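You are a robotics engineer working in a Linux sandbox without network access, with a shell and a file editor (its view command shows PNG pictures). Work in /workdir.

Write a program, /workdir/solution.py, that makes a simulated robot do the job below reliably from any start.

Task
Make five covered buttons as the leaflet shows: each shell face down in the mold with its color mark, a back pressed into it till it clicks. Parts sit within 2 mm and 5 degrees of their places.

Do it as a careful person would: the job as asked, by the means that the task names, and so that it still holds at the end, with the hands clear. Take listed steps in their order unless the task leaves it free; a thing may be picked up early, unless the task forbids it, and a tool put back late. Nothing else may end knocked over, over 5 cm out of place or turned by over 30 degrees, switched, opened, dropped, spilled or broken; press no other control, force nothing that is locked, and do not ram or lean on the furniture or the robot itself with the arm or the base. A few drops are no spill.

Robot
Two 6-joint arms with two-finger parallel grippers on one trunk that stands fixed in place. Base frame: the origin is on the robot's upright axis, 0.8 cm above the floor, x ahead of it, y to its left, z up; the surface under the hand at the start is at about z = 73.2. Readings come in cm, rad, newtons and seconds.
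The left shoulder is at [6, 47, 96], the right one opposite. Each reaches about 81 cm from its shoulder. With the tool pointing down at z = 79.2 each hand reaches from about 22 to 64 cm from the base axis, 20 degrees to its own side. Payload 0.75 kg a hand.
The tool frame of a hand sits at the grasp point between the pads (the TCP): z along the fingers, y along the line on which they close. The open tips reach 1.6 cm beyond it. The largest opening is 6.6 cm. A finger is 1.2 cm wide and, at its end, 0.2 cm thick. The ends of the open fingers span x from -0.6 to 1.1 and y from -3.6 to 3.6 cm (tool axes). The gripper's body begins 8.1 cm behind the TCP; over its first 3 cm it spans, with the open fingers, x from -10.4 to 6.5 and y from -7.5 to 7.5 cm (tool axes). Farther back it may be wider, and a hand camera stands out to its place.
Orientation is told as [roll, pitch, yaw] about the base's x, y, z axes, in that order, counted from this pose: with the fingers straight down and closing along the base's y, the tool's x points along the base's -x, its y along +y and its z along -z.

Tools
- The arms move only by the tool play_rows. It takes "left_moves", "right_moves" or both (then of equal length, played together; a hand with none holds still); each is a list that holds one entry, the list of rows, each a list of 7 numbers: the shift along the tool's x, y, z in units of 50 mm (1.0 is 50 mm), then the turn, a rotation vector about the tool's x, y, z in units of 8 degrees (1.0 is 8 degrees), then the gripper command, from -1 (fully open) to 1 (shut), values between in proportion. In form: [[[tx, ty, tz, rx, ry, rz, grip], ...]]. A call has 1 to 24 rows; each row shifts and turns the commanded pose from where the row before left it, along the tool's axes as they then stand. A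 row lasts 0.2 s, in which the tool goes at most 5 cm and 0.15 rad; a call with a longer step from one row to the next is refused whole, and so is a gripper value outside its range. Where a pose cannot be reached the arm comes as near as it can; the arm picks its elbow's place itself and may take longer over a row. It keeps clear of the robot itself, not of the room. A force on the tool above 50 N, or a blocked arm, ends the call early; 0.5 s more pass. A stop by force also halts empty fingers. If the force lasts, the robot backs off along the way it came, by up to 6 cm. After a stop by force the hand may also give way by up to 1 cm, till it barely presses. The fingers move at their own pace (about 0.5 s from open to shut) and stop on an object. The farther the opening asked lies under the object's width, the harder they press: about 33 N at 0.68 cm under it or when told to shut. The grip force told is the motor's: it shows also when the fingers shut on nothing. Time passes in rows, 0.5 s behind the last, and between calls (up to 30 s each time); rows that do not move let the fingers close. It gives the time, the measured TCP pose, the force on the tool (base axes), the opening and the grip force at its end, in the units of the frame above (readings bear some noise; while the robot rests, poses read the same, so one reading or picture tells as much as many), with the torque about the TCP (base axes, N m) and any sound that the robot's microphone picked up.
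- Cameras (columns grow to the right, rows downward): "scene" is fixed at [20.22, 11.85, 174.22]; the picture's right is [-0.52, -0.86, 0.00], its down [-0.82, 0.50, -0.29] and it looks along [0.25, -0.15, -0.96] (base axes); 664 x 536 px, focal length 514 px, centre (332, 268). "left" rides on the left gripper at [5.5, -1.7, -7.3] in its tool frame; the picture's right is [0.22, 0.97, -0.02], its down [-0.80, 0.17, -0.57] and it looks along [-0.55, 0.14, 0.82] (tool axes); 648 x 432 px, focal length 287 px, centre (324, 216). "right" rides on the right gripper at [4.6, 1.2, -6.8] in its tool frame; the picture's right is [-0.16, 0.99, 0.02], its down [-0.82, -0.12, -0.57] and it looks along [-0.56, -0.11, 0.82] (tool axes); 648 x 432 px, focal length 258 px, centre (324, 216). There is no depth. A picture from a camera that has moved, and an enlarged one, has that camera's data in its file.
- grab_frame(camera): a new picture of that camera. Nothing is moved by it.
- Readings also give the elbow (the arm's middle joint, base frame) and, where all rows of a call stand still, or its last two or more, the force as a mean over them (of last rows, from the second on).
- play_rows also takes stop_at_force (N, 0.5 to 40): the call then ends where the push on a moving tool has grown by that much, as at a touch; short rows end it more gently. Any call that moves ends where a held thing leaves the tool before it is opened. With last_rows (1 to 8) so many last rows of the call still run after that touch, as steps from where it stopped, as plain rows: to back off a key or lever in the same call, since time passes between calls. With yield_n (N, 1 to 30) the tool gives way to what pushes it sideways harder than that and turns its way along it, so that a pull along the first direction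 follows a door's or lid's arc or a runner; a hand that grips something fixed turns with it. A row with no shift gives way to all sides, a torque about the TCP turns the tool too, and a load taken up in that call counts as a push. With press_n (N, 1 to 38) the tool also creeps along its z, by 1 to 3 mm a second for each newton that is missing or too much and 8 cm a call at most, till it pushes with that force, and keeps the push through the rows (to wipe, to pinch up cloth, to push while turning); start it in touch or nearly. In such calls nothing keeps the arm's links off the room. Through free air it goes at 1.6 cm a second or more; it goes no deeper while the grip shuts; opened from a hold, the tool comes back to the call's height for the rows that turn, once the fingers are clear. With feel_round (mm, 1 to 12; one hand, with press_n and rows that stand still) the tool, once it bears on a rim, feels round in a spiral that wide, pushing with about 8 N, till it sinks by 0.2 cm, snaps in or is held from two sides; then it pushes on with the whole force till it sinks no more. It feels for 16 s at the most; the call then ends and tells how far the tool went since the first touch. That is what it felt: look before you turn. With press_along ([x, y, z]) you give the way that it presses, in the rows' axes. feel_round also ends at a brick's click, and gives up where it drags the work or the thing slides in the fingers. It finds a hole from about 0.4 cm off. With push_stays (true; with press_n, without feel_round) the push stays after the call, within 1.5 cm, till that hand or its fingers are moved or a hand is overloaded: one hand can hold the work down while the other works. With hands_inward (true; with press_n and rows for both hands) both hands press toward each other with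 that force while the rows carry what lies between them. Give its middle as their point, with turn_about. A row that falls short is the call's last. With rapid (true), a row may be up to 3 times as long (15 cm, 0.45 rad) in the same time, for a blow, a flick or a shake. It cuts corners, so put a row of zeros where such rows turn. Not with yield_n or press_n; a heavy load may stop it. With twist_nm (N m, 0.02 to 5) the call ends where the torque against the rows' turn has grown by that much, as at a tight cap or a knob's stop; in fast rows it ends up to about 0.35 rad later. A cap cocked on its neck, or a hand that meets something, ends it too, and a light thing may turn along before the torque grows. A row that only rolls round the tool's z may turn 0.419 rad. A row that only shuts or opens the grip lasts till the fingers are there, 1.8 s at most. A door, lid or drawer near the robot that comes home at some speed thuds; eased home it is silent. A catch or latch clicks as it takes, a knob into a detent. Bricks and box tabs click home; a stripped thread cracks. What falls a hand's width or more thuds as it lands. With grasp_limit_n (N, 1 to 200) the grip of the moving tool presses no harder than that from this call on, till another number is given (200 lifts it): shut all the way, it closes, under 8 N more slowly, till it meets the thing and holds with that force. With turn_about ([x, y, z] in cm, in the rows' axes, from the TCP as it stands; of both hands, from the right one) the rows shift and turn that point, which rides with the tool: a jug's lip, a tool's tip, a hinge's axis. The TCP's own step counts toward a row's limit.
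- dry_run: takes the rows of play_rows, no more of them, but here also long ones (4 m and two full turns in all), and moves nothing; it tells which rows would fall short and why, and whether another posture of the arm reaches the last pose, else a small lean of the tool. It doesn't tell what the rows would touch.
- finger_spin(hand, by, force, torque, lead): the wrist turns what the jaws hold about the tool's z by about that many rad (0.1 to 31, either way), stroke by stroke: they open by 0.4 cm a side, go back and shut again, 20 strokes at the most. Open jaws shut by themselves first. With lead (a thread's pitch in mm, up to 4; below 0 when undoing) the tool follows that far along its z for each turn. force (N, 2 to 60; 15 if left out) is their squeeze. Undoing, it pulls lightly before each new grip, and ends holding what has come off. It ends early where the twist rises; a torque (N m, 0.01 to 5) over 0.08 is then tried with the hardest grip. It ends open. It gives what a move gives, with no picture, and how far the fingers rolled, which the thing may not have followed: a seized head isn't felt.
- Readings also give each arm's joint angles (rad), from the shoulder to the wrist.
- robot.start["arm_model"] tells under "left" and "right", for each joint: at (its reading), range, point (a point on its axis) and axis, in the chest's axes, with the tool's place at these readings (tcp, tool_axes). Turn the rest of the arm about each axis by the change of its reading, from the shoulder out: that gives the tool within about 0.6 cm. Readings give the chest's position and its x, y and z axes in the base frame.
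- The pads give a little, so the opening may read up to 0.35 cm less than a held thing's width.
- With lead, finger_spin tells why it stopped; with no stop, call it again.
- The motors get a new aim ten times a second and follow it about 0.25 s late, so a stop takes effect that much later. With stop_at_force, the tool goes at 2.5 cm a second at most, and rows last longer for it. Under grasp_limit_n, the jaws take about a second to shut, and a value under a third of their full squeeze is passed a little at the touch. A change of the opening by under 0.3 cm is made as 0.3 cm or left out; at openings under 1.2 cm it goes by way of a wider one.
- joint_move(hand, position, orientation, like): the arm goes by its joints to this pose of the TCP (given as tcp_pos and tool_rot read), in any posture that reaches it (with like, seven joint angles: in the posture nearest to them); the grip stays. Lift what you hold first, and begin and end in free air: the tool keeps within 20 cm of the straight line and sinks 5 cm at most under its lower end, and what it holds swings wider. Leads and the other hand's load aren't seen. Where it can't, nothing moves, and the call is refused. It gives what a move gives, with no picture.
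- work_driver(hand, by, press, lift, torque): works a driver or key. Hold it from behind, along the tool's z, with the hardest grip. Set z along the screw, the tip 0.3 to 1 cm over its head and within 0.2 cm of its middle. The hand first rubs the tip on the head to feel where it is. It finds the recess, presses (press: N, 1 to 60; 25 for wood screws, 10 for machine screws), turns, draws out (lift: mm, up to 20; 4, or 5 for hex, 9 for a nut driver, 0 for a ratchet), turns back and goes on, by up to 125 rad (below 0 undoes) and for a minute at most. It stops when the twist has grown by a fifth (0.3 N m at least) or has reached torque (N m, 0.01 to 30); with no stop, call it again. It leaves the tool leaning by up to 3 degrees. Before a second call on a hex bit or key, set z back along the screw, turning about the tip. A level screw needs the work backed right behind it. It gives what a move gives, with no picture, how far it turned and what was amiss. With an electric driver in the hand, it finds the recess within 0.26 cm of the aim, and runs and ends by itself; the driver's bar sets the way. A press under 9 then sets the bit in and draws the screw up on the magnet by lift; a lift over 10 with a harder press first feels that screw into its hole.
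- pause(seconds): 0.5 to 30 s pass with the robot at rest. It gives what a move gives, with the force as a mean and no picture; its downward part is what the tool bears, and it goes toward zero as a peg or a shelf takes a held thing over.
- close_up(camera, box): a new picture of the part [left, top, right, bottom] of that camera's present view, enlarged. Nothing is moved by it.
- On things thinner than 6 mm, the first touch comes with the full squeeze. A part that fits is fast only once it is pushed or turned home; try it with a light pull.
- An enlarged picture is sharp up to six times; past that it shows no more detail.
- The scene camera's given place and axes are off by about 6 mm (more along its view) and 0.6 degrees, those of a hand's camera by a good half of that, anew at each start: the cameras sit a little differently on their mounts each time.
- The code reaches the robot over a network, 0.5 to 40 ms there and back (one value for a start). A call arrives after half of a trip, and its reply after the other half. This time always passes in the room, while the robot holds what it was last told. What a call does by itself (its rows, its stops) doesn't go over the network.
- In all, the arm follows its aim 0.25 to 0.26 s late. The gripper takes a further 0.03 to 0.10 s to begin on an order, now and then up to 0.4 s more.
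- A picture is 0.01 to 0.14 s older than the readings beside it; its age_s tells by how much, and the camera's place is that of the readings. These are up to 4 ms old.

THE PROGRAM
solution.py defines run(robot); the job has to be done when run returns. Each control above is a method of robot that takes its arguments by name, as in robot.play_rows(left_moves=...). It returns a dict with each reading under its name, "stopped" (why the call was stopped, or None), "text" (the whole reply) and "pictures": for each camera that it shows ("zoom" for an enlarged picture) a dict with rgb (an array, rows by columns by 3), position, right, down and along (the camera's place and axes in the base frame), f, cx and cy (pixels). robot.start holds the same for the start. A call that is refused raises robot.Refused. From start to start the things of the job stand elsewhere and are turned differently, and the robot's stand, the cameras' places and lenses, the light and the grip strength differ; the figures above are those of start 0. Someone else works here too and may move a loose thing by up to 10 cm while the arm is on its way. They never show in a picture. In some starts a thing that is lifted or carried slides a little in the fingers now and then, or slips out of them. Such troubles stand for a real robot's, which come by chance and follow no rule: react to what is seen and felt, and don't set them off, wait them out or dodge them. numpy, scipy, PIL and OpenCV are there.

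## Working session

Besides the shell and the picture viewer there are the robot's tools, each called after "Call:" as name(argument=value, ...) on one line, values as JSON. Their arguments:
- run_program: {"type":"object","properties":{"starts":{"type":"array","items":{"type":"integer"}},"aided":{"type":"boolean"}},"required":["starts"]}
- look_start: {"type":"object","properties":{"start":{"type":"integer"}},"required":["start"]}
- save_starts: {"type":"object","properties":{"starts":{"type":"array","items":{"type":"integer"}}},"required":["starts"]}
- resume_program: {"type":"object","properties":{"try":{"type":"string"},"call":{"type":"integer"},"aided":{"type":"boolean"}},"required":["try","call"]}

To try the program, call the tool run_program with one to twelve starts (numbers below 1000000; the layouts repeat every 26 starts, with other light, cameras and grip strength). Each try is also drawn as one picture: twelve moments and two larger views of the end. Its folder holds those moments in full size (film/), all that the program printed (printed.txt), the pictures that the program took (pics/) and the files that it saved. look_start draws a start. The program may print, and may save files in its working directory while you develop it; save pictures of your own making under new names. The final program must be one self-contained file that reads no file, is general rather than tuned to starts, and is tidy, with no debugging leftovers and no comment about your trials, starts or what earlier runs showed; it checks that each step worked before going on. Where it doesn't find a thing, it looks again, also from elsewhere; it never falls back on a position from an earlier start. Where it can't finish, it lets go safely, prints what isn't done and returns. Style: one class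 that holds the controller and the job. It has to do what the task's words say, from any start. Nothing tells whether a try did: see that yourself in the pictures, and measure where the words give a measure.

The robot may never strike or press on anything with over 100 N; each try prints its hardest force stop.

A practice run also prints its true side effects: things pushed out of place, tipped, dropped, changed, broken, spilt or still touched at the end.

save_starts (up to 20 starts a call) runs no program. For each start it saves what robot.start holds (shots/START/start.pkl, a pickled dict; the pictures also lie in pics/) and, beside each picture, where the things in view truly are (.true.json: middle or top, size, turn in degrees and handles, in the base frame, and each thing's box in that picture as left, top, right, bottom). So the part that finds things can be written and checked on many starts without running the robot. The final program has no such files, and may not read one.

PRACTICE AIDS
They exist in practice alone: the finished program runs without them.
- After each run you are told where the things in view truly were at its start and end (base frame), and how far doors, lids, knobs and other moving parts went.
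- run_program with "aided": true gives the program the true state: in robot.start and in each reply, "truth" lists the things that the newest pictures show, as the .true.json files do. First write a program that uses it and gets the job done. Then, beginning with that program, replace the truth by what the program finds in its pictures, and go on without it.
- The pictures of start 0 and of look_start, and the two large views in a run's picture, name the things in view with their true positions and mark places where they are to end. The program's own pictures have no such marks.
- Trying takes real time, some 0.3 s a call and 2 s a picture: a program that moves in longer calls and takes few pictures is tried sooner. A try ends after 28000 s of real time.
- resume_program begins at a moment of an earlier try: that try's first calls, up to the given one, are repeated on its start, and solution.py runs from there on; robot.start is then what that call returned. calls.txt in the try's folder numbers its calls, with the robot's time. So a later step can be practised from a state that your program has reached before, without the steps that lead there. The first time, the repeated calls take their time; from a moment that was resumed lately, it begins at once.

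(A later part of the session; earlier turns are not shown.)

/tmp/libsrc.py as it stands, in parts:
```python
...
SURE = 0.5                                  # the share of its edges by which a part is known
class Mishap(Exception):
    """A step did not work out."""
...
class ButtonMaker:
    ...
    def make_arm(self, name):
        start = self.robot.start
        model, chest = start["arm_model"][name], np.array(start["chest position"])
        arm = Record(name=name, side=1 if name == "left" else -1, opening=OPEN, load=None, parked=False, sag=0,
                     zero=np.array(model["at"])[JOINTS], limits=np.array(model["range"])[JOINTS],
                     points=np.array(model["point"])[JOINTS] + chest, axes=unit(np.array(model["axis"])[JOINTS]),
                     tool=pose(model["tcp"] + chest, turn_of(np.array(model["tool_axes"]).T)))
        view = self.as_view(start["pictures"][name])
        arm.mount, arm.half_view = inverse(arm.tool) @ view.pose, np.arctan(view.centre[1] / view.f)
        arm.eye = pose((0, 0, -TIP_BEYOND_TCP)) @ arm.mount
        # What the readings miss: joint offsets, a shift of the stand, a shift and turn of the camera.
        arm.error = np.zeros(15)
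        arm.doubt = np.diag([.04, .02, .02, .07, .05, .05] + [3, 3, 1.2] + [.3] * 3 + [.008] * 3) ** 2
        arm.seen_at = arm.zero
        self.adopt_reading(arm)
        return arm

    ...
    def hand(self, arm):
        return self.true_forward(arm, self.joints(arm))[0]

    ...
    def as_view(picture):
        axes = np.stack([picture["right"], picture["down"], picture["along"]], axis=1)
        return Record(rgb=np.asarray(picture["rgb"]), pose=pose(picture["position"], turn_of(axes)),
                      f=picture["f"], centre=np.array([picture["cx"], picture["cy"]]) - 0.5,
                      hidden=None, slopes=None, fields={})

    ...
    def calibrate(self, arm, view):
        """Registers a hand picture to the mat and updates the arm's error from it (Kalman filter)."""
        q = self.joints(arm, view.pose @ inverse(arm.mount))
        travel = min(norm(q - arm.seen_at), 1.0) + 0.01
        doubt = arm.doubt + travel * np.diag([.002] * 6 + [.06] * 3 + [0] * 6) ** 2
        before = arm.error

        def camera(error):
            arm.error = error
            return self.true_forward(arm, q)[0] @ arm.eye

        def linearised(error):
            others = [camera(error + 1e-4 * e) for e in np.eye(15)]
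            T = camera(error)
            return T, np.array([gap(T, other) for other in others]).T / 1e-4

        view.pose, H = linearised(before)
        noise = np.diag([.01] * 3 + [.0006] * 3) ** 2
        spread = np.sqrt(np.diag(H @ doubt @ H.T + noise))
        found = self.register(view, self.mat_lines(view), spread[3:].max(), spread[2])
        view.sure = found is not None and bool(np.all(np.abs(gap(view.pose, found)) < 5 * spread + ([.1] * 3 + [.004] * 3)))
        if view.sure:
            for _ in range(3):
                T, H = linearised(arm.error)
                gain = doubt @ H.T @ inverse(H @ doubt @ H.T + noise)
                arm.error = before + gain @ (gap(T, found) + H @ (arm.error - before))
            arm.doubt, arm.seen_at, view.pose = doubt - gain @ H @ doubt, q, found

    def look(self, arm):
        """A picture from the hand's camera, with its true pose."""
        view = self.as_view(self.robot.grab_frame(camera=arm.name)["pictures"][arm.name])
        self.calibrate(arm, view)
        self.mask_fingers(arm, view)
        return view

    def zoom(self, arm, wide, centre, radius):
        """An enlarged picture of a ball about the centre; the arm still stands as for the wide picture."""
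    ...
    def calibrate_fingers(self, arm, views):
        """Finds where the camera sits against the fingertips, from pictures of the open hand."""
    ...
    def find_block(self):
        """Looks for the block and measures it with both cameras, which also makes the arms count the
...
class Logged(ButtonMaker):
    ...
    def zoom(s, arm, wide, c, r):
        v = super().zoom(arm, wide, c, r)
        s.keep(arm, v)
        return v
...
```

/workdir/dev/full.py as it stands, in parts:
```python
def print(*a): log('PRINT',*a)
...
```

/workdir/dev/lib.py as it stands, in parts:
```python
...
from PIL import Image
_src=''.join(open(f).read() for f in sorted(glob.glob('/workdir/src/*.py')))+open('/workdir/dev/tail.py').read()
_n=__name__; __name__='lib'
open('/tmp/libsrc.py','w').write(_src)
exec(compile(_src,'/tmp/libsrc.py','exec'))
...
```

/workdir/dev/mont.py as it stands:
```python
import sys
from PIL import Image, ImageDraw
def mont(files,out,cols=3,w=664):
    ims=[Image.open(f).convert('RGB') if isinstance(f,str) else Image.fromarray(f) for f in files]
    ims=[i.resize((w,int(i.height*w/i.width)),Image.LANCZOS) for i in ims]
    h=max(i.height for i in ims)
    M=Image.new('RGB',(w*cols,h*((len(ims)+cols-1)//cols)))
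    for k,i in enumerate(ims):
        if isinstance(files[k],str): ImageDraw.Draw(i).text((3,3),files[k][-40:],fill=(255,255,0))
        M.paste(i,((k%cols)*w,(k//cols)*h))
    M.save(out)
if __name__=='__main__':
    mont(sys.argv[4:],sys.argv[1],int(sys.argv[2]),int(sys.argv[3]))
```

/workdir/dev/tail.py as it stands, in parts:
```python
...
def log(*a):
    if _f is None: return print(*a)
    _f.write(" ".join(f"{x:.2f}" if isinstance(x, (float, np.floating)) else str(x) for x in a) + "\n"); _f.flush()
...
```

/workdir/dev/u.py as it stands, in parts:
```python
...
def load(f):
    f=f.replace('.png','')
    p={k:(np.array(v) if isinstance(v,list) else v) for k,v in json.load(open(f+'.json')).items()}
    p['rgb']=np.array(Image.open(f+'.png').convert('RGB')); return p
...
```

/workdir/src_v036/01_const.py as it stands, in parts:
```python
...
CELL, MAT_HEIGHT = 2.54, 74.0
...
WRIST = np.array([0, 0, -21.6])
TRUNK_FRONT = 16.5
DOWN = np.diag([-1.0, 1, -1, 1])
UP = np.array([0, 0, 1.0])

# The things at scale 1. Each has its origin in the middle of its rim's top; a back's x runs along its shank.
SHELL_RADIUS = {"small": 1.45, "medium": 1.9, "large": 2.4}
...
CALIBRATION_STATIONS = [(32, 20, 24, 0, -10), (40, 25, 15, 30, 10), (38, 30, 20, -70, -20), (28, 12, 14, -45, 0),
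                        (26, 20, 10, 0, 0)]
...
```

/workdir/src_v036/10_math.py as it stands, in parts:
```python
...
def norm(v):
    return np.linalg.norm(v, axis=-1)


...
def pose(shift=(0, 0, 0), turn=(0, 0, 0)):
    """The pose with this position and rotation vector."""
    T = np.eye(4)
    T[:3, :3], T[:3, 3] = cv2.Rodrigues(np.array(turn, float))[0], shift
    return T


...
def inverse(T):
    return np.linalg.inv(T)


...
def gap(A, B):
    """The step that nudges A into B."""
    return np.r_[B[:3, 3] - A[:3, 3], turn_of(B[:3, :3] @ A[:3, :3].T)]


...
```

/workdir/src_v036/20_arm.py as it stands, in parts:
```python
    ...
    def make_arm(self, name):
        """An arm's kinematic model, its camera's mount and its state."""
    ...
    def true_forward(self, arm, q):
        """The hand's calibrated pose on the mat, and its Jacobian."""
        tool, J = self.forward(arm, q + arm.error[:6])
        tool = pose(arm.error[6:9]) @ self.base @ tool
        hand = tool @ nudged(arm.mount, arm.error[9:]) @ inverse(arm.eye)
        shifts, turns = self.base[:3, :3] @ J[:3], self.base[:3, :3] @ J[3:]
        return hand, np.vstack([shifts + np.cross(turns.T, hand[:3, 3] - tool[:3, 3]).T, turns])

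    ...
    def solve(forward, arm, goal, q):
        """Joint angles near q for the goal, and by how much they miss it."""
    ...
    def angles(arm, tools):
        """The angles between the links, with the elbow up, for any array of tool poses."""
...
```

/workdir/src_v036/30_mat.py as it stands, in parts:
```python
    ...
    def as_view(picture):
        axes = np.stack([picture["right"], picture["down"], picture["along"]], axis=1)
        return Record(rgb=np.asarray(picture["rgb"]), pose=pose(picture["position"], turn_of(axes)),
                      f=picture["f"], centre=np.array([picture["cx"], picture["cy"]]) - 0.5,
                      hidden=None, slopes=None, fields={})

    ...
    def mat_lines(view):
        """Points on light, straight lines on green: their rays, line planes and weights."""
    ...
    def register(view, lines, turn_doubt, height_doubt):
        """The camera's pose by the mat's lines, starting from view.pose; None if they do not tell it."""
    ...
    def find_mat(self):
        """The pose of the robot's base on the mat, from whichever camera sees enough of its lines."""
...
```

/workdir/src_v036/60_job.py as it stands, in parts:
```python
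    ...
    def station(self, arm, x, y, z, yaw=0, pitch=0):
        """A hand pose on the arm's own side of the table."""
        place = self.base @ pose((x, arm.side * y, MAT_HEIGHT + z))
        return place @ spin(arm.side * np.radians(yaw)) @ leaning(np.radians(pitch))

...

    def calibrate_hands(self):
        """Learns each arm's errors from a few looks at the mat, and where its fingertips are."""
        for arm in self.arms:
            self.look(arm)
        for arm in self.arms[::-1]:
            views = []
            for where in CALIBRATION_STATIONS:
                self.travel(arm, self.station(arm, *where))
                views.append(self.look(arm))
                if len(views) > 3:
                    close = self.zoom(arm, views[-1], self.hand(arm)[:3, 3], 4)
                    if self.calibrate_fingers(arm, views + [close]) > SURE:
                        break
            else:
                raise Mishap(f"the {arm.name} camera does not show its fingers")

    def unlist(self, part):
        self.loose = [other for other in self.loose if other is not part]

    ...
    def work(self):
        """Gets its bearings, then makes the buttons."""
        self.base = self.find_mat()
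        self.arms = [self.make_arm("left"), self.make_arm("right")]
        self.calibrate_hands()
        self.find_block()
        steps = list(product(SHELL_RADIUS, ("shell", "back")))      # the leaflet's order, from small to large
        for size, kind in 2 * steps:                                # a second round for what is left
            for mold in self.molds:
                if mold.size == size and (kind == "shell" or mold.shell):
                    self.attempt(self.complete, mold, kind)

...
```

View /tmp/m.png

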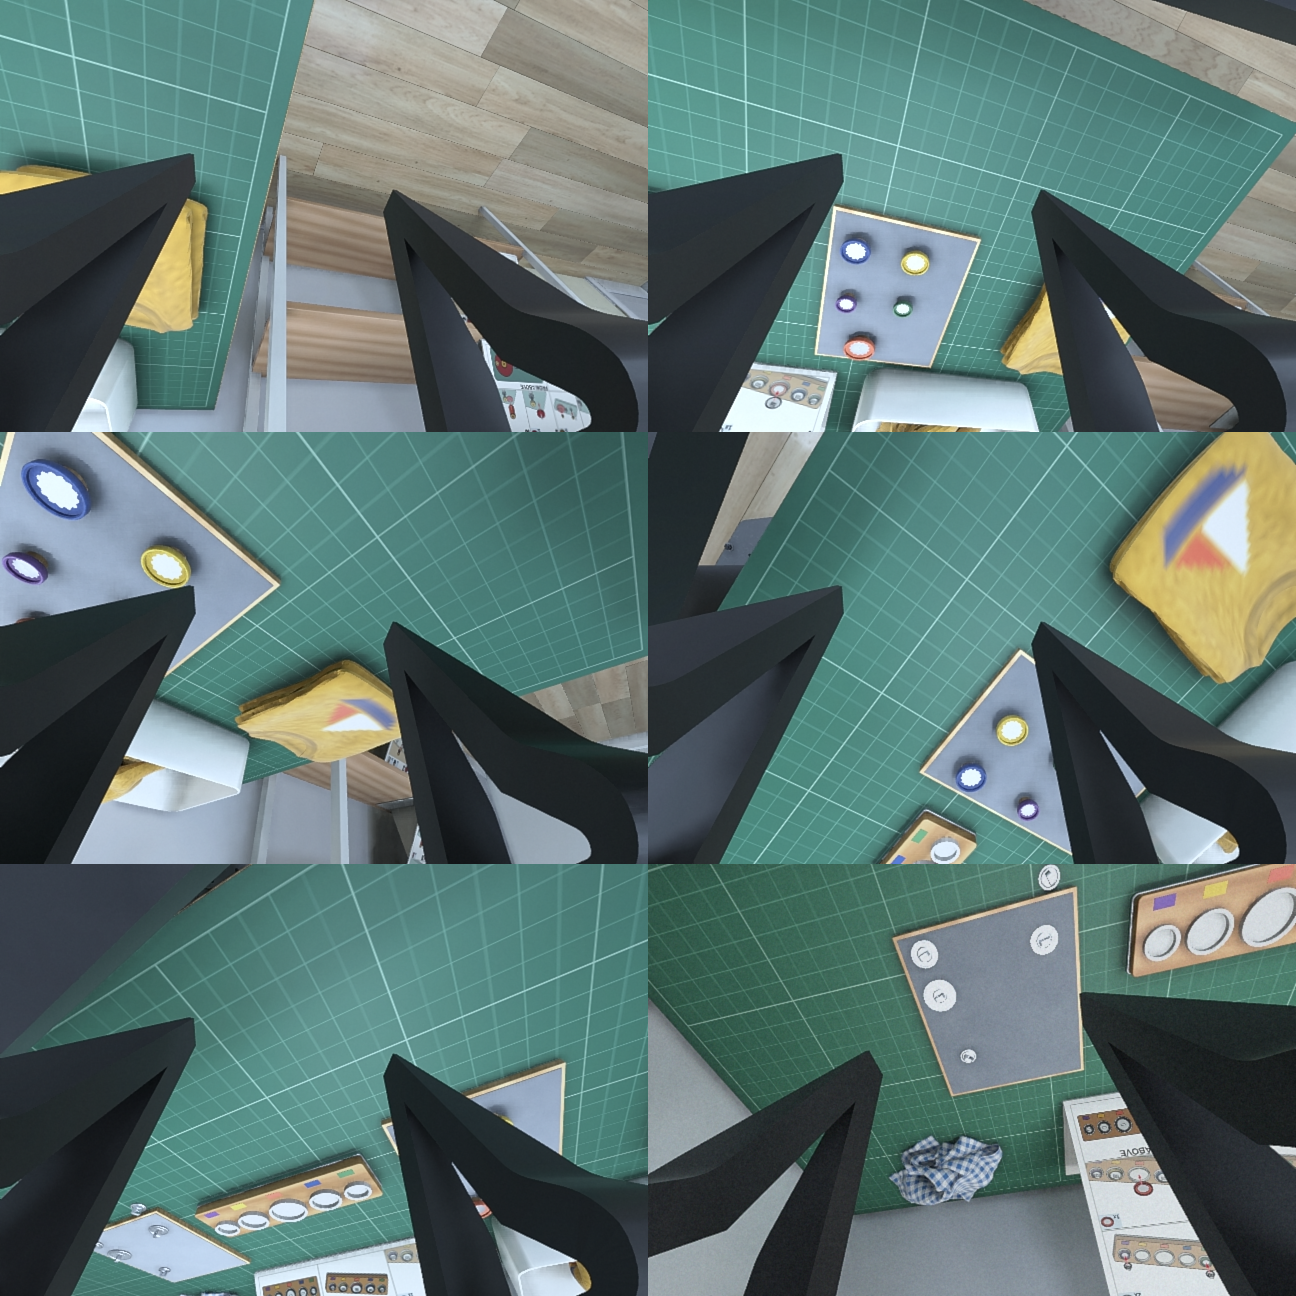

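```bash
cd /workdir && cat > dev/t_cal.py <<'E'
exec(open('/workdir/dev/lib.py').read())
class R: pass
class Rep(ButtonMaker):
    def joints(s,arm,tool=None):
        if tool is None: return super().joints(arm)
        return s.solve(s.forward,arm,tool,s.angles(arm,tool)+arm.zero-s.angles(arm,arm.tool))[0]
    def calibrate(self, arm, view):
        q = self.joints(arm, view.pose @ inverse(arm.mount))
        travel = min(norm(q - arm.seen_at), 1.0) + 0.01
        doubt = arm.doubt + travel * np.diag([.002] * 6 + [.06] * 3 + [0] * 6) ** 2
        before = arm.error
        def camera(error):
            arm.error = error
            return self.true_forward(arm, q)[0] @ arm.eye
        def linearised(error):
            others = [camera(error + 1e-4 * e) for e in np.eye(15)]
            T = camera(error)
            return T, np.array([gap(T, other) for other in others]).T / 1e-4
        view.pose, H = linearised(before)
        noise = np.diag([.01] * 3 + [.0006] * 3) ** 2
        S=H @ doubt @ H.T + noise
        spread = np.sqrt(np.diag(S))
        found = self.register(view, self.mat_lines(view), spread[3:].max(), spread[2])
        if found is None: return 'none'
        c=[]
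        for i,j in product((-1,0,1),repeat=2):
            F=pose((i*CELL,j*CELL,0))@found; g=gap(view.pose,F); c.append((np.sqrt(g@np.linalg.solve(S,g)),i,j,F,g))
        c.sort(key=lambda e:e[0]); found=c[0][3]; g=c[0][4]
        out=f'{norm(g[:2]):.2f}/{spread[:2].max():.2f} m{c[0][0]:.1f}<{c[1][0]:.1f}'+('SWITCH' if c[0][1] or c[0][2] else '')
        allowed = 5 * spread + ([.1] * 3 + [.004] * 3)
        if np.all(np.abs(g) < allowed):
            for _ in range(3):
                T, H = linearised(arm.error)
                gain = doubt @ H.T @ inverse(H @ doubt @ H.T + noise)
                arm.error = before + gain @ (gap(T, found) + H @ (arm.error - before))
            arm.doubt, arm.seen_at, view.pose = doubt - gain @ H @ doubt, q, found
        else: out+='REJ'
        return out
seen=set()
for d in sorted(glob.glob('/workdir/runs/*'))[::-1]:
    n=d.split('start')[1]
    if n in seen or not os.path.exists(d+'/views.pkl') or int(d.split('/')[-1][:3])<18: continue
    try: D=pickle.load(open(d+'/views.pkl','rb'))
    except Exception as e: continue
    if D['start'].get('t',1)>0: continue
    seen.add(n); r=R(); r.start=D['start']; b=Rep(r); b.base=b.find_mat(); b.arms=[b.make_arm('left'),b.make_arm('right')]
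    for arm in b.arms:
        fs=sorted(glob.glob(d+f'/pics/*_{arm.name}.png'),key=lambda f:int(os.path.basename(f).split('_')[0]))[1:8]; o=[]
        for f in fs:
            p=json.load(open(f[:-3]+'json')); p['rgb']=np.array(Image.open(f).convert('RGB')); o.append(b.calibrate(arm,b.as_view(p)))
        print(n,arm.name[0],int(abs(r.start[arm.name+'_tcp_pos'][1])),o[0][-9:],'|',' | '.join(o[1:]))
E
python3 dev/t_cal.py > /tmp/cal.txt; wc /tmp/cal.txt; head -12 /tmp/cal.txt; echo; awk '$3>45' /tmp/cal.txt; echo; grep -E "SWITCH|REJ|none" /tmp/cal.txt; python3 - <<'E'
import re,numpy as np
np.set_printoptions(precision=2,suppress=True)
rows=[[re.findall(r'[\d.]+',c) for c in l.split('|')[1:]] for l in open('/tmp/cal.txt')]
for k in range(6):
    a=np.array([r[k] for r in rows if len(r)>k and len(r[k])==4],float); print(k,len(a),'med',np.median(a,0),'max',a.max(0),'min2',a[:,3].min())
E
```

```text
   80  1760 11957 /tmp/cal.txt
217 l 63  m1.3<1.4 | 1.01/1.31 m1.4<2.3SWITCH | 0.10/0.23 m1.4<12.9 | 0.23/0.25 m1.7<9.6 | 0.06/0.11 m1.1<25.0 | 0.03/0.13 m1.2<21.9 | 0.09/0.10 m1.7<26.6
217 r 37  m1.2<1.3 | 0.33/0.52 m1.2<8.0 | 0.11/0.24 m0.8<13.1 | 0.07/0.25 m0.6<10.8 | 0.03/0.12 m1.1<22.8 | 0.05/0.15 m1.5<17.5 | 0.10/0.13 m2.2<22.1
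215 l 10  m0.9<1.1 | 0.17/0.30 m1.5<15.0 | 0.25/0.23 m1.9<13.4 | 0.07/0.25 m0.7<10.5 | 0.02/0.17 m2.2<17.0 | 0.01/0.15 m1.3<18.4 | 0.04/0.06 m3.0<49.4
215 r 19  m0.9<1.2 | 0.01/0.11 m1.3<34.6 | 0.08/0.22 m0.5<13.4 | 0.12/0.23 m0.8<11.6 | 0.05/0.15 m1.0<18.3 | 0.02/0.17 m1.1<16.9 | 0.05/0.16 m0.9<18.7
209 l 5  m1.4<1.6 | 0.02/0.44 m0.7<10.9 | 0.15/0.26 m0.8<14.2 | 0.23/0.24 m1.0<9.6 | 0.06/0.14 m0.8<19.1 | 0.08/0.15 m1.0<18.3 | 0.03/0.06 m0.6<50.8
209 r 28 1.4SWITCH | 0.19/0.31 m1.3<15.3 | 0.36/0.26 m2.3<11.6 | 0.29/0.26 m1.2<10.5 | 0.13/0.14 m1.2<19.4 | 0.04/0.15 m1.7<18.8 | 0.10/0.13 m1.9<22.9
50 l 1  m0.4<0.6 | 0.20/0.55 m1.9<10.6 | 0.18/0.21 m2.4<12.5 | 0.06/0.25 m2.1<10.5 | 0.20/0.16 m3.1<16.2 | 0.07/0.14 m2.7<18.9 | 0.09/0.07 m1.8<40.2
50 r 34  m1.9<1.9 | 0.18/0.47 m1.0<9.1 | 0.13/0.28 m1.4<13.6 | 0.20/0.27 m1.1<10.3 | 0.12/0.13 m1.9<20.8 | 0.05/0.14 m1.8<19.8 | 0.08/0.12 m2.8<24.6
49 l 15  m1.0<1.2 | 0.11/0.16 m1.1<28.1 | 0.13/0.24 m0.8<12.9 | 0.06/0.23 m0.5<11.2 | 0.07/0.15 m1.1<18.1 | 0.06/0.15 m1.3<19.0 | 0.03/0.06 m1.1<51.1
49 r 20 1.6SWITCH | 0.11/0.10 m1.1<29.2 | 0.07/0.23 m0.9<13.8 | 0.17/0.25 m0.9<10.3 | 0.16/0.17 m1.5<17.0 | 0.05/0.16 m1.2<17.4 | 0.06/0.13 m0.6<20.6
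39 l 9  m1.3<1.3 | 0.23/0.29 m2.3<11.4 | 0.15/0.22 m2.5<12.8 | 0.24/0.25 m1.4<10.2 | 0.22/0.16 m3.2<17.8 | 0.21/0.15 m3.2<17.6 | 0.03/0.07 m1.8<42.2
39 r 13 1.1SWITCH | 0.30/0.23 m1.8<17.3 | 0.18/0.22 m1.2<14.6 | 0.09/0.25 m0.7<10.1 | 0.12/0.16 m1.3<17.0 | 0.02/0.15 m1.7<18.2 | 0.10/0.08 m2.1<35.5

217 l 63  m1.3<1.4 | 1.01/1.31 m1.4<2.3SWITCH | 0.10/0.23 m1.4<12.9 | 0.23/0.25 m1.7<9.6 | 0.06/0.11 m1.1<25.0 | 0.03/0.13 m1.2<21.9 | 0.09/0.10 m1.7<26.6
18 l 60  m1.8<1.9 | 0.43/1.21 m1.1<2.8 | 0.06/0.23 m1.0<15.0 | 0.03/0.24 m0.6<10.8 | 0.05/0.12 m0.9<24.0 | 0.02/0.13 m1.3<23.0 | 0.03/0.09 m1.1<32.5
21 r 67  m0.8<1.0 | 0.68/1.39 m1.6<3.0 | 0.20/0.24 m2.2<13.6 | 0.04/0.24 m1.9<10.5 | 0.13/0.11 m1.4<24.7 | 0.14/0.14 m1.4<19.0 | 0.03/0.08 m1.6<37.4
47 r 67  m0.9<1.1 | 0.64/1.41 m0.8<3.8 | 0.16/0.24 m2.8<13.1 | 0.07/0.24 m2.0<10.8 | 0.09/0.11 m1.2<24.8 | 0.10/0.14 m1.0<22.6 | 0.17/0.15 m1.6<19.3

217 l 63  m1.3<1.4 | 1.01/1.31 m1.4<2.3SWITCH | 0.10/0.23 m1.4<12.9 | 0.23/0.25 m1.7<9.6 | 0.06/0.11 m1.1<25.0 | 0.03/0.13 m1.2<21.9 | 0.09/0.10 m1.7<26.6
209 r 28 1.4SWITCH | 0.19/0.31 m1.3<15.3 | 0.36/0.26 m2.3<11.6 | 0.29/0.26 m1.2<10.5 | 0.13/0.14 m1.2<19.4 | 0.04/0.15 m1.7<18.8 | 0.10/0.13 m1.9<22.9
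49 r 20 1.6SWITCH | 0.11/0.10 m1.1<29.2 | 0.07/0.23 m0.9<13.8 | 0.17/0.25 m0.9<10.3 | 0.16/0.17 m1.5<17.0 | 0.05/0.16 m1.2<17.4 | 0.06/0.13 m0.6<20.6
39 r 13 1.1SWITCH | 0.30/0.23 m1.8<17.3 | 0.18/0.22 m1.2<14.6 | 0.09/0.25 m0.7<10.1 | 0.12/0.16 m1.3<17.0 | 0.02/0.15 m1.7<18.2 | 0.10/0.08 m2.1<35.5
38 r 13 0.9SWITCH | 0.20/0.20 m1.2<21.6 | 0.15/0.24 m0.8<12.7 | 0.11/0.25 m0.6<10.3 | 0.04/0.16 m1.1<17.5 | 0.06/0.15 m1.7<18.6 | 0.07/0.12 m1.0<22.4
48 r 14 1.2SWITCH | 0.01/0.18 m0.9<21.5 | 0.27/0.20 m1.8<14.1 | 0.13/0.25 m1.3<10.4 | 0.02/0.16 m1.0<17.3 | 0.04/0.14 m0.6<19.2 | 0.03/0.12 m0.6<23.2
14 r 16 2.0SWITCH | 0.10/0.19 m1.0<18.9 | 0.11/0.20 m0.8<15.0 | 0.22/0.24 m1.0<10.4 | 0.00/0.15 m1.3<18.4 | 0.07/0.14 m1.2<18.9 | 0.05/0.13 m1.2<22.4
12 r 26 1.1SWITCH | 0.06/0.32 m0.7<14.2 | 0.11/0.25 m1.0<12.8 | 0.11/0.24 m0.8<10.6 | 0.12/0.15 m1.4<19.3 | 0.04/0.14 m1.2<18.9 | 0.06/0.13 m1.2<21.5
11 r 28 1.3SWITCH | 0.43/0.30 m1.7<11.0 | 0.07/0.26 m1.7<13.6 | 0.17/0.24 m1.1<10.6 | 0.06/0.14 m1.3<19.5 | 0.04/0.15 m1.5<19.0 | 0.01/0.12 m1.3<22.3
10 r 30 1.8SWITCH | 0.52/0.34 m1.9<18.6 | 0.02/0.19 m0.9<15.2 | 0.08/0.24 m0.5<10.9 | 0.06/0.14 m0.7<20.8 | 0.03/0.13 m0.8<20.4 | 0.03/0.19 m1.9<19.3
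9 l 4 1.2SWITCH | 0.69/0.48 m1.5<9.7 | 0.28/0.24 m1.5<13.3 | 0.23/0.25 m1.1<9.7 | 0.08/0.16 m1.1<17.6 | 0.05/0.14 m1.0<19.2 | 0.06/0.08 m1.3<38.4
9 r 25 1.3SWITCH | 0.08/0.22 m1.0<23.9 | 0.09/0.23 m0.7<12.9 | 0.17/0.24 m1.1<10.3 | 0.06/0.14 m1.2<20.6 | 0.09/0.16 m1.3<16.4 | 0.09/0.14 m1.1<20.5
6 l 4 1.2SWITCH | 0.25/0.45 m1.2<10.9 | 0.31/0.21 m1.9<13.8 | 0.23/0.25 m1.1<9.9 | 0.13/0.16 m1.1<17.0 | 0.02/0.14 m1.1<20.0 | 0.02/0.05 m1.2<59.5
2 l 13 1.0SWITCH | 0.06/0.22 m2.1<18.9 | 0.17/0.22 m1.6<13.5 | 0.29/0.25 m1.4<10.2 | 0.06/0.15 m0.4<18.1 | 0.03/0.15 m0.6<17.7 | 0.04/0.07 m0.9<43.5
2 r 21 1.2SWITCH | 0.08/0.13 m2.2<26.9 | 0.03/0.20 m0.8<13.9 | 0.09/0.24 m0.8<10.7 | 0.14/0.16 m1.3<17.5 | 0.02/0.15 m1.1<19.8 | 0.05/0.13 m0.9<20.1
15 r 11 1.0SWITCH | 0.11/0.29 m1.2<13.5 | 0.10/0.22 m0.8<13.7 | 0.09/0.25 m0.6<10.1 | 0.01/0.15 m0.6<18.5 | 0.06/0.15 m1.1<21.0 | 0.02/0.02 m1.2<126.6
8 l 6 1.5SWITCH | 0.45/0.38 m1.6<11.2 | 0.22/0.24 m1.1<14.2 | 0.13/0.25 m0.9<9.9 | 0.06/0.14 m1.2<19.9 | 0.01/0.14 m1.2<20.3 | 0.08/0.07 m1.6<39.9
3 r 12 1.1SWITCH | 0.08/0.26 m1.6<17.7 | 0.03/0.23 m2.0<13.6 | 0.20/0.24 m1.9<9.9 | 0.18/0.15 m2.1<17.2 | 0.04/0.14 m0.8<19.8 | 0.07/0.11 m1.2<23.8
76 r 33 2.0SWITCH | 0.42/0.45 m1.1<9.4 | 0.17/0.25 m2.6<13.3 | 0.36/0.26 m2.6<10.7 | 0.10/0.14 m2.2<19.9 | 0.15/0.15 m2.3<17.8 | 0.12/0.13 m1.9<21.8
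75 r 14 1.3SWITCH | 0.21/0.22 m1.6<18.6 | 0.11/0.23 m0.8<13.6 | 0.25/0.25 m1.4<10.4 | 0.03/0.15 m0.7<18.0 | 0.06/0.14 m0.7<20.1 | 0.04/0.13 m0.4<23.0
52 l 14 1.3SWITCH | 0.29/0.18 m1.5<21.8 | 0.16/0.22 m0.9<11.9 | 0.15/0.23 m0.8<10.9 | 0.03/0.14 m0.8<19.5 | 0.08/0.14 m0.7<20.3 | 0.03/0.08 m1.7<36.1
47 l 7 1.1SWITCH | 0.39/0.38 m1.3<13.4 | 0.24/0.23 m1.4<12.0 | 0.27/0.24 m1.3<10.6 | 0.13/0.16 m1.2<17.2 | 0.03/0.14 m1.6<19.3 | 0.07/0.09 m1.6<30.5
0 80 med [ 0.11  0.26  1.25 17.85] max [ 1.01  1.41  2.7  37.4 ] min2 2.3
1 80 med [ 0.16  0.22  1.3  13.4 ] max [ 0.52  0.28  2.8  17.6 ] min2 11.6
2 80 med [ 0.17  0.25  1.   10.4 ] max [ 0.6   0.27  3.5  12.1 ] min2 9.2
3 80 med [ 0.07  0.15  1.1  17.85] max [ 0.22  0.18  3.6  25.  ] min2 15.4
4 80 med [ 0.05  0.14  1.2  18.95] max [ 0.21  0.19  3.2  30.9 ] min2 16.3
5 80 med [ 0.05  0.1   1.3  28.6 ] max [  0.17   0.19   3.3  126.6 ] min2 17.8
```

```bash
cd /workdir && cat > dev/t_cal2.py <<'E'
exec(open('/workdir/dev/lib.py').read())
seen=set()
for d in sorted(glob.glob('/workdir/runs/*'))[::-1]:
    n=d.split('start')[1]
    if n in seen or not os.path.exists(d+'/views.pkl') or int(d.split('/')[-1][:3])<24: continue
    D=pickle.load(open(d+'/views.pkl','rb')); seen.add(n)
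    print(n,[a.error[6:9] for a in D['arms']],np.sqrt(np.diag(D['arms'][0].doubt))[6:9],open(d+'/log.txt').read().count('would meet'))
E
python3 dev/t_cal2.py | sed 's/array//g'; grep -n "joint_move" runs/036_start209/calls.txt
```

```text
217 [([ 2.92, -0.61, -0.01]), ([ 4.75, -0.58, -0.05])] [0.09 0.09 0.11] 7
215 [([ 0.75, -0.2 ,  0.78]), ([ 0.19, -0.04,  0.97])] [0.07 0.06 0.14] 0
209 [([-0.01, -0.51, -0.09]), ([-0.54, -1.35, -0.34])] [0.07 0.06 0.15] 0
50 [([-0.75, -0.03,  0.23]), ([-0.24, -0.72, -0.1 ])] [0.09 0.06 0.14] 0
49 [([-1.02, -0.15,  1.28]), ([-0.77, -0.21,  0.92])] [0.08 0.09 0.13] 0
39 [([1.13, 0.68, 0.63]), ([-0.08,  0.5 ,  0.19])] [0.09 0.06 0.16] 0
27 [([-0.65, -0.01,  0.01]), ([-0.55, -0.68, -0.2 ])] [0.07 0.06 0.14] 0
38 [([1.65, 0.24, 0.18]), ([1.1 , 0.47, 0.19])] [0.06 0.09 0.13] 0
37 [([ 0.27,  0.01, -1.05]), ([ 0.25,  0.04, -0.66])] [0.09 0.08 0.12] 3
48 [([ 0.37, -0.32,  0.78]), ([ 0.98, -0.07,  0.51])] [0.08 0.06 0.14] 0
25 [([ 0.39, -0.33, -0.5 ]), ([-0.67, -0.11, -0.8 ])] [0.09 0.06 0.13] 0
20 [([ 0.02,  0.13, -0.29]), ([-0.  , -0.02, -0.54])] [0.07 0.06 0.13] 0
18 [([-0.85, -0.54, -1.13]), ([-1.64, -0.53, -1.12])] [0.06 0.06 0.14] 0
14 [([-0.33, -0.15, -0.36]), ([-1.43,  0.13, -0.47])] [0.09 0.06 0.14] 0
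12 [([ 0.42, -0.63,  0.14]), ([ 1.65, -0.39,  0.14])] [0.07 0.07 0.15] 0
11 [([-0.24, -0.35, -0.99]), ([ 1.01, -0.33, -0.89])] [0.09 0.05 0.13] 0
10 [([ 0.21, -0.18,  0.05]), ([-0.84,  0.03, -0.27])] [0.09 0.06 0.15] 0
9 [([-0.23, -0.29, -0.08]), ([-1.19, -0.28,  0.05])] [0.06 0.05 0.15] 0
6 [([-2.09, -0.13, -0.84]), ([-2.28,  0.13, -0.75])] [0.09 0.06 0.14] 0
5 [([-1.16,  0.6 ,  0.02]), ([ 0.66, -0.04, -0.  ])] [0.08 0.07 0.15] 0
4 [([ 1.04, -0.03, -0.55]), ([ 2.14, -0.25, -0.72])] [0.07 0.07 0.14] 0
29 [([ 0.28, -0.29,  1.07]), ([-0.16, -0.05,  1.08])] [0.08 0.06 0.13] 0
21 [([ 0.34,  0.2 , -0.95]), ([-0.04,  0.07, -0.87])] [0.07 0.06 0.13] 0
2 [([ 1.46,  0.27, -0.6 ]), ([ 1.16,  0.61, -0.7 ])] [0.06 0.07 0.14] 0
19 [([1.12, 0.05, 0.63]), ([0.48, 0.55, 0.55])] [0.07 0.07 0.15] 0
17 [([-0.2 , -0.46,  0.89]), ([-2.44, -0.81,  0.81])] [0.08 0.06 0.15] 0
15 [([-0.12, -1.99,  0.58]), ([-1.11, -1.95,  0.43])] [0.06 0.08 0.12] 0
117 [([-0.12,  0.62,  0.55]), ([-0.23,  0.34,  0.12])] [0.08 0.06 0.14] 0
105 [([-0.99,  0.25,  0.35]), ([-1.15, -0.48, -0.31])] [0.07 0.06 0.15] 0
185:185 216.5 s joint_move
190:190 227.8 s joint_move
194:194 236.7 s joint_move
199:199 252.6 s joint_move
210:210 282.1 s joint_move
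218:218 302.9 s joint_move
228:228 319.1 s joint_move
```

```bash
cd /workdir && python3 - <<'E'
import glob,json,os,sys
sys.path.insert(0,'dev')
from mont import mont
d='runs/036_start209'
calls=[l.split() for l in open(d+'/calls.txt')]
shots=[c for c in calls if c[3] in('grab_frame','close_up')]
fs=sorted((f for f in glob.glob(d+'/pics/*.png') if not os.path.basename(f).startswith('000')),key=lambda f:int(os.path.basename(f).split('_')[0]))
print(len(shots),len(fs)); sel=[]
for c,f in zip(shots,fs):
    if 150<int(c[0])<275:
        p=json.load(open(f[:-3]+'json')); print(c[:2],os.path.basename(f),p['position'],p['along']); sel.append(f)
mont([f for f in sel if 'zoom' not in f][:16],'/tmp/m.png',4,324)
E
```

```text
159 159
['153', '171.9'] 178_right.png [27.48, -4.44, 85.96] [0.3159, 0.4096, -0.8559]
['154', '172.0'] 179_zoom.png [27.48, -4.44, 85.96] [0.3159, 0.4096, -0.8559]
['163', '179.9'] 189_right.png [27.51, -4.28, 87.03] [0.3043, 0.3849, -0.8713]
['164', '180.0'] 190_zoom.png [27.51, -4.28, 87.03] [0.3043, 0.3849, -0.8713]
['169', '188.1'] 196_left.png [29.32, 8.65, 84.38] [-0.0345, -0.8509, -0.5243]
['170', '188.2'] 197_zoom.png [29.32, 8.65, 84.38] [-0.0344, -0.8509, -0.5243]
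['173', '192.9'] 200_left.png [25.59, 5.13, 91.67] [0.4311, -0.4779, -0.7654]
['174', '193.0'] 201_zoom.png [25.59, 5.13, 91.67] [0.4311, -0.4779, -0.7654]
['176', '198.4'] 204_left.png [25.32, -3.78, 91.14] [0.4506, 0.5438, -0.708]
['177', '198.6'] 205_zoom.png [25.32, -3.78, 91.14] [0.4506, 0.5438, -0.708]
['180', '206.5'] 208_right.png [25.29, 4.81, 101.13] [0.3582, -0.4101, -0.8388]
['181', '208.1'] 209_zoom.png [25.3, 4.81, 101.13] [0.3579, -0.4103, -0.8388]
['207', '279.6'] 241_left.png [26.04, 9.66, 85.89] [-0.2144, -0.7767, -0.5923]
['208', '279.7'] 242_zoom.png [26.02, 9.68, 85.86] [-0.2145, -0.7765, -0.5924]
['215', '297.8'] 250_left.png [22.43, -0.33, 87.25] [0.0897, 0.4861, -0.8693]
['216', '297.9'] 251_zoom.png [22.43, -0.33, 87.25] [0.0897, 0.4861, -0.8693]
['222', '315.3'] 258_left.png [21.8, 4.38, 88.1] [0.2932, -0.2332, -0.9272]
['223', '315.4'] 259_zoom.png [21.8, 4.39, 88.08] [0.2931, -0.2328, -0.9273]
['225', '316.6'] 261_left.png [22.03, 4.43, 86.38] [0.2927, -0.2432, -0.9248]
['235', '333.1'] 272_left.png [28.26, 10.69, 82.01] [-0.5338, -0.7939, -0.2912]
['236', '333.1'] 273_zoom.png [28.26, 10.68, 82.01] [-0.5341, -0.7937, -0.2911]
['238', '334.5'] 275_left.png [28.41, 10.64, 80.33] [-0.5374, -0.7952, -0.2809]
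['247', '343.3'] 284_left.png [52.03, 17.06, 84.6] [-0.0605, -0.9476, -0.3139]
['248', '343.5'] 285_zoom.png [52.03, 17.05, 84.6] [-0.0605, -0.9476, -0.3139]
['249', '343.7'] 286_zoom.png [52.03, 17.05, 84.6] [-0.0605, -0.9476, -0.3139]
['251', '344.9'] 288_left.png [52.45, 17.06, 82.68] [-0.0721, -0.9546, -0.2888]
['263', '355.4'] 301_left.png [52.18, 17.27, 84.56] [-0.0732, -0.9527, -0.2953]
['264', '355.5'] 302_zoom.png [52.18, 17.27, 84.56] [-0.0732, -0.9527, -0.2953]
['268', '362.2'] 306_right.png [32.43, -36.48, 87.69] [0.5429, 0.2264, -0.8087]
['269', '362.3'] 307_zoom.png [32.43, -36.48, 87.69] [0.5429, 0.2264, -0.8088]
['271', '363.6'] 309_right.png [32.42, -36.54, 85.75] [0.5386, 0.2225, -0.8126]
```

View /tmp/m.png

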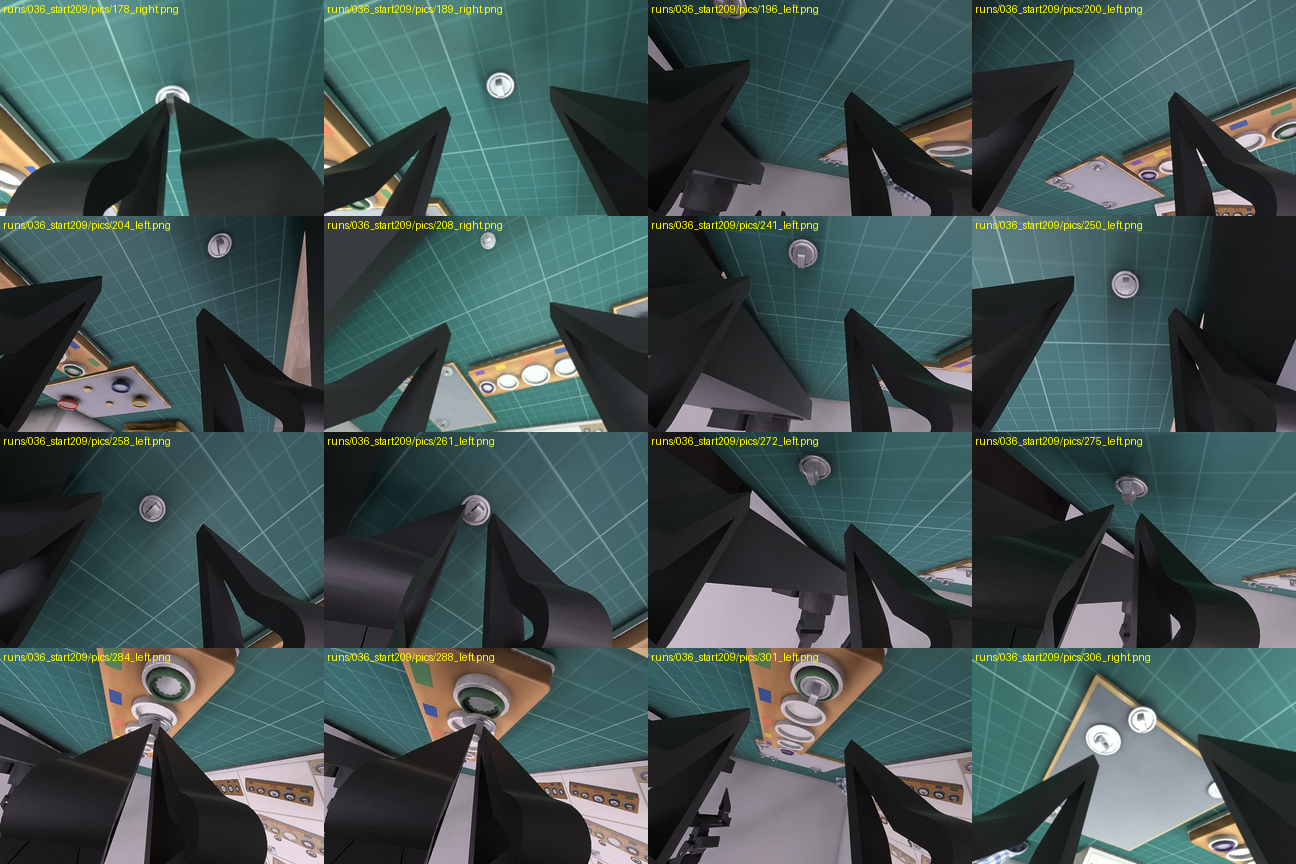

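```bash
cd /workdir && cat dev/ed.py && diff -rq src src_v036; python3 - <<'E'
import sys; sys.path.insert(0,'dev')
import glob
def sub(old,new):
    hits=[f for f in glob.glob('src/*.py') if old in open(f).read()]
    assert len(hits)==1 and open(hits[0]).read().count(old)==1,(old,hits)
    s=open(hits[0]).read(); open(hits[0],'w').write(s.replace(old,new))
sub('''        spread = np.sqrt(np.diag(H @ doubt @ H.T + noise))
        found = self.register(view, self.mat_lines(view), spread[3:].max(), spread[2])
        allowed = 5 * spread + ([.1] * 3 + [.004] * 3)
        if found is not None and np.all(np.abs(gap(view.pose, found)) < allowed):
            for _ in range(3):
                T, H = linearised(arm.error)
                gain = doubt @ H.T @ inverse(H @ doubt @ H.T + noise)
                arm.error = before + gain @ (gap(T, found) + H @ (arm.error - before))
            arm.doubt, arm.seen_at, view.pose = doubt - gain @ H @ doubt, q, found
''','''        expected = H @ doubt @ H.T + 6 * noise
        spread = np.sqrt(np.diag(expected))
        found = self.register(view, self.mat_lines(view), spread[3:].max(), spread[2])
        if found is None:
            return
        cells = [pose((x, y, 0)) @ found for x, y in product((-CELL, 0, CELL), repeat=2)]
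        misses = np.array([gap(view.pose, T) for T in cells])
        surprise = np.sqrt((misses @ inverse(expected) * misses).sum(axis=1))
        if surprise.min() > BELIEVABLE:
            return
        if np.sum(surprise < BELIEVABLE) > 1:       # it could be over any of several cells: count them anew from here
            doubt[6:8, 6:8] += (4 * CELL) ** 2 * np.eye(2)
        found = cells[surprise.argmin()]
        for _ in range(3):
            T, H = linearised(arm.error)
            gain = doubt @ H.T @ inverse(H @ doubt @ H.T + noise)
            arm.error = before + gain @ (gap(T, found) + H @ (arm.error - before))
        arm.doubt, arm.seen_at, view.pose, view.registered = doubt - gain @ H @ doubt, q, found, True
''')
sub("hidden=None, slopes=None, fields={})","registered=False, hidden=None, slopes=None, fields={})")
sub('''        # What the readings miss: joint offsets, a shift of the stand, a shift and turn of the camera.
        arm.error = np.zeros(15)
        arm.doubt = np.diag([.04, .02, .02, .07, .05, .05] + [3, 3, 1.2] + [.3] * 3 + [.008] * 3) ** 2
        arm.seen_at = arm.zero
''','''        arm.error, arm.doubt, arm.seen_at = np.zeros(15), ARM_DOUBT, arm.zero
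''')
sub('''TRUNK_FRONT = 16.5
''','''TRUNK_FRONT = 16.5
# What an arm's readings may miss: joint offsets, a shift of the stand, a shift and a turn of the camera
ARM_DOUBT = np.diag([.04, .02, .02, .07, .05, .05] + [3, 3, 1.2] + [.3] * 3 + [.008] * 3) ** 2
BELIEVABLE = 6                              # standard deviations
''')
s=open('src/60_job.py').read()
a=s.index('    def calibrate_hands'); b=s.index('    def unlist')
s=s[:a]+'''    def calibrate_hand(self, arm):
        """Learns an arm's errors from a few looks at the mat, which have to agree, and where its fingertips are."""
        for needed in (4, 4, 3):
            views = []
            for where in CALIBRATION_STATIONS:
                self.travel(arm, self.station(arm, *where))
                views.append(self.look(arm))
                if sum(view.registered for view in views) >= needed:
                    close = self.zoom(arm, views[-1], self.hand(arm)[:3, 3], 4)
                    if self.calibrate_fingers(arm, views + [close]) > SURE:
                        return
            arm.error, arm.doubt = np.zeros(15), ARM_DOUBT
        raise Mishap(f"the {arm.name} camera does not show the mat and its fingers")

'''+s[b:]
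open('src/60_job.py','w').write(s)
sub('''        self.calibrate_hands()
        self.find_block()
''','''        for arm in self.arms:
            self.look(arm)
        for arm in self.arms[::-1]:
            self.calibrate_hand(arm)
        self.find_block()
        self.centre_base()
''')
sub('''    def look(self, arm):
''','''    def centre_base(self):
        """Puts the base where both arms have found their stand to be."""
        shift = np.mean([arm.error[6:8] for arm in self.arms], axis=0)
        self.base = pose((*shift, 0)) @ self.base
        for arm in self.arms:
            arm.error[6:8] -= shift

    def look(self, arm):
''')
E
cat > dev/t_cal3.py <<'E'
src=open('/workdir/dev/lib.py').read().replace("open('/tmp/libsrc.py','w')","_src=_src.replace('        if surprise.min() > BELIEVABLE','        SUR.append(np.sort(surprise)[:2])\\n        if surprise.min() > BELIEVABLE'); open('/tmp/libsrc.py','w')")
exec(src)
class R: pass
class Rep(ButtonMaker):
    def joints(s,arm,tool=None):
        if tool is None: return super().joints(arm)
        return s.solve(s.forward,arm,tool,s.angles(arm,tool)+arm.zero-s.angles(arm,arm.tool))[0]
for d in sorted(glob.glob('/workdir/runs/03[057]*')+glob.glob('/workdir/runs/02*start21')+glob.glob('/workdir/runs/0[12]*start47')):
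    if not os.path.exists(d+'/views.pkl'): continue
    D=pickle.load(open(d+'/views.pkl','rb'))
    r=R(); r.start=D['start']; b=Rep(r); b.base=b.find_mat(); b.arms=[b.make_arm('left'),b.make_arm('right')]
    for arm in b.arms:
        SUR=[]; fs=sorted(glob.glob(d+f'/pics/*_{arm.name}.png'),key=lambda f:int(os.path.basename(f).split('_')[0]))[1:]
        for f in fs:
            p=json.load(open(f[:-3]+'json')); p['rgb']=np.array(Image.open(f).convert('RGB')); b.calibrate(arm,b.as_view(p))
        S=np.array(SUR); print(d[-12:],arm.name,len(fs),len(S),'worst',np.sort(S[:,0])[-3:],'second',S[:5,1],S[5:,1].min().round(),arm.error[6:9])
E
python3 dev/t_cal3.py
```

```text
def sub(f,a,b):
    f='/workdir/'+f; s=open(f).read(); assert s.count(a)==1,(f,a,s.count(a)); open(f,'w').write(s.replace(a,b))
def between(f,a,b,new):
    f='/workdir/'+f; s=open(f).read(); i=s.index(a); j=s.index(b,i+1) if b else len(s); open(f,'w').write(s[:i]+new+s[j:])
/021_start47 left 46 45 worst [3.14 5.   8.5 ] second [ 1.06 11.54 11.71 10.56 16.75] 19.0 [-2.6  -0.59 -0.96]
/021_start47 right 53 53 worst [2.63 2.76 2.86] second [ 1.1   3.75 12.32 10.43 20.2 ] 18.0 [-0.67 -0.59 -0.82]
/027_start21 left 45 45 worst [3.04 3.69 3.81] second [ 0.93 12.73 12.32 10.29 16.97] 18.0 [ 0.26  0.18 -0.94]
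/027_start21 right 51 51 worst [3.42 3.8  4.23] second [ 1.01  3.13 13.73  9.55 20.3 ] 17.0 [-0.05  0.09 -0.91]
/029_start21 left 44 44 worst [4.07 4.22 5.23] second [ 0.93 13.08 11.99 10.55 16.84] 18.0 [ 0.34  0.2  -0.95]
/029_start21 right 43 43 worst [3.1  3.59 4.25] second [ 1.03  2.93 12.95  9.9  20.56] 17.0 [-0.03  0.07 -0.88]
/030_start10 left 28 27 worst [2.65 2.84 7.46] second [ 1.21  8.58 12.5   9.27 16.94] 17.0 [ 0.23 -0.21 -0.03]
/030_start10 right 43 42 worst [1.8  1.83 2.12] second [ 1.83 16.56 14.62 10.82 19.82] 17.0 [ 1.7  -2.51 -0.28]
/030_start11 left 38 38 worst [2.1  2.44 3.08] second [ 1.04 13.74 12.04 10.22 16.41] 17.0 [-0.24 -0.35 -0.99]
/030_start11 right 31 31 worst [2.59 2.8  3.17] second [ 1.31 10.19 13.04 10.54 18.8 ] 17.0 [ 1.01  2.21 -0.9 ]
/030_start12 left 43 43 worst [2.4  2.73 3.61] second [ 1.18 17.17 14.09  9.92 15.78] 17.0 [ 0.42 -0.63  0.14]
/030_start12 right 30 30 worst [1.74 2.09 2.51] second [ 1.06 13.48 12.46 10.54 18.3 ] 18.0 [-0.89 -0.39  0.14]
/030_start14 left 32 32 worst [2.05 2.33 2.8 ] second [ 1.    9.67 11.88 10.17 16.82] 18.0 [-0.33 -0.15 -0.36]
/030_start14 right 37 37 worst [2.8  3.32 3.77] second [ 1.99 18.25 14.49 10.29 17.65] 18.0 [ 1.11  0.13 -0.47]
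/030_start18 left 32 32 worst [2.93 5.29 6.84] second [ 1.88  2.67 14.16  9.99 17.57] 19.0 [-0.87 -0.53 -1.1 ]
/030_start18 right 51 51 worst [1.63 1.82 2.57] second [ 1.15 18.89 12.57 10.63 20.43] 19.0 [ 0.9  -0.53 -1.12]
/030_start20 left 39 39 worst [1.96 2.38 3.98] second [ 0.91 15.39 12.71  9.9  16.02] 16.0 [ 0.02  0.13 -0.29]
/030_start20 right 31 31 worst [2.02 2.06 2.63] second [ 1.31 34.47 14.86 10.38 15.18] 16.0 [-0.   -0.02 -0.54]
/030_start25 left 46 46 worst [2.7  2.97 3.02] second [ 0.78 23.75 12.84 10.91 16.93] 18.0 [ 0.39 -0.33 -0.5 ]
/030_start25 right 31 31 worst [1.85 2.79 4.08] second [ 1.27 19.62 13.73  9.68 16.56] 17.0 [-0.67 -0.11 -0.8 ]
/030_start48 left 43 43 worst [2.06 2.58 2.95] second [ 1.03 16.83 13.15 10.35 16.55] 19.0 [ 0.37 -0.32  0.78]
/030_start48 right 30 30 worst [1.74 1.82 2.51] second [ 1.18 19.93 13.68 10.32 16.67] 19.0 [-1.56 -0.07  0.51]
/035_start27 left 40 40 worst [1.99 2.02 2.38] second [ 1.6  10.79 13.49  9.54 18.59] 19.0 [-0.65 -0.01  0.01]
/035_start27 right 56 56 worst [2.14 2.29 2.53] second [ 1.4  34.12 12.86 10.32 16.13] 17.0 [-0.55 -0.68 -0.2 ]
/035_start39 left 48 48 worst [3.5  4.02 4.88] second [ 1.35 10.82 12.5  10.11 17.27] 17.0 [1.13 0.68 0.63]
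/035_start39 right 46 46 worst [2.33 2.65 2.96] second [ 1.06 16.18 13.75 10.1  16.54] 18.0 [-0.08 -2.04  0.19]
/035_start49 left 63 63 worst [2.73 2.79 3.2 ] second [ 1.17 26.33 12.42 11.09 17.49] 18.0 [-1.02 -0.15  1.28]
/035_start49 right 39 39 worst [1.89 2.12 3.11] second [ 1.6  27.83 13.28 10.2  16.1 ] 15.0 [ 1.77 -0.21  0.91]
/035_start50 left 37 37 worst [2.86 3.2  3.49] second [ 0.6  10.34 12.16 10.44 15.71] 19.0 [-0.75 -0.03  0.23]
/035_start50 right 52 52 worst [2.69 3.33 3.98] second [ 1.92  8.53 12.89 10.26 20.09] 19.0 [-0.24 -0.72 -0.1 ]
037_start209 left 36 36 worst [2.91 3.13 6.3 ] second [ 1.58 10.32 13.31  9.56 18.56] 18.0 [-0.02 -0.5  -0.03]
037_start209 right 41 41 worst [2.84 2.88 4.95] second [ 1.42 14.71 11.18 10.41 18.84] 16.0 [-0.54  1.19 -0.34]
037_start215 left 41 41 worst [3.23 3.76 4.09] second [ 1.12 13.62 12.7  10.4  16.54] 18.0 [ 0.75 -0.2   0.78]
037_start215 right 45 45 worst [2.24 2.72 3.03] second [ 1.17 32.85 12.85 11.49 17.61] 16.0 [ 0.19 -0.04  0.97]
037_start217 left 70 70 worst [2.44 2.94 9.73] second [ 1.39  2.18 12.5   9.21 17.13] 17.0 [ 0.38 -0.52  0.  ]
037_start217 right 262 262 worst [3.54 4.99 5.03] second [ 1.33  7.72 12.64 10.75 22.  ] 17.0 [-0.33 -0.58 -0.05]
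```

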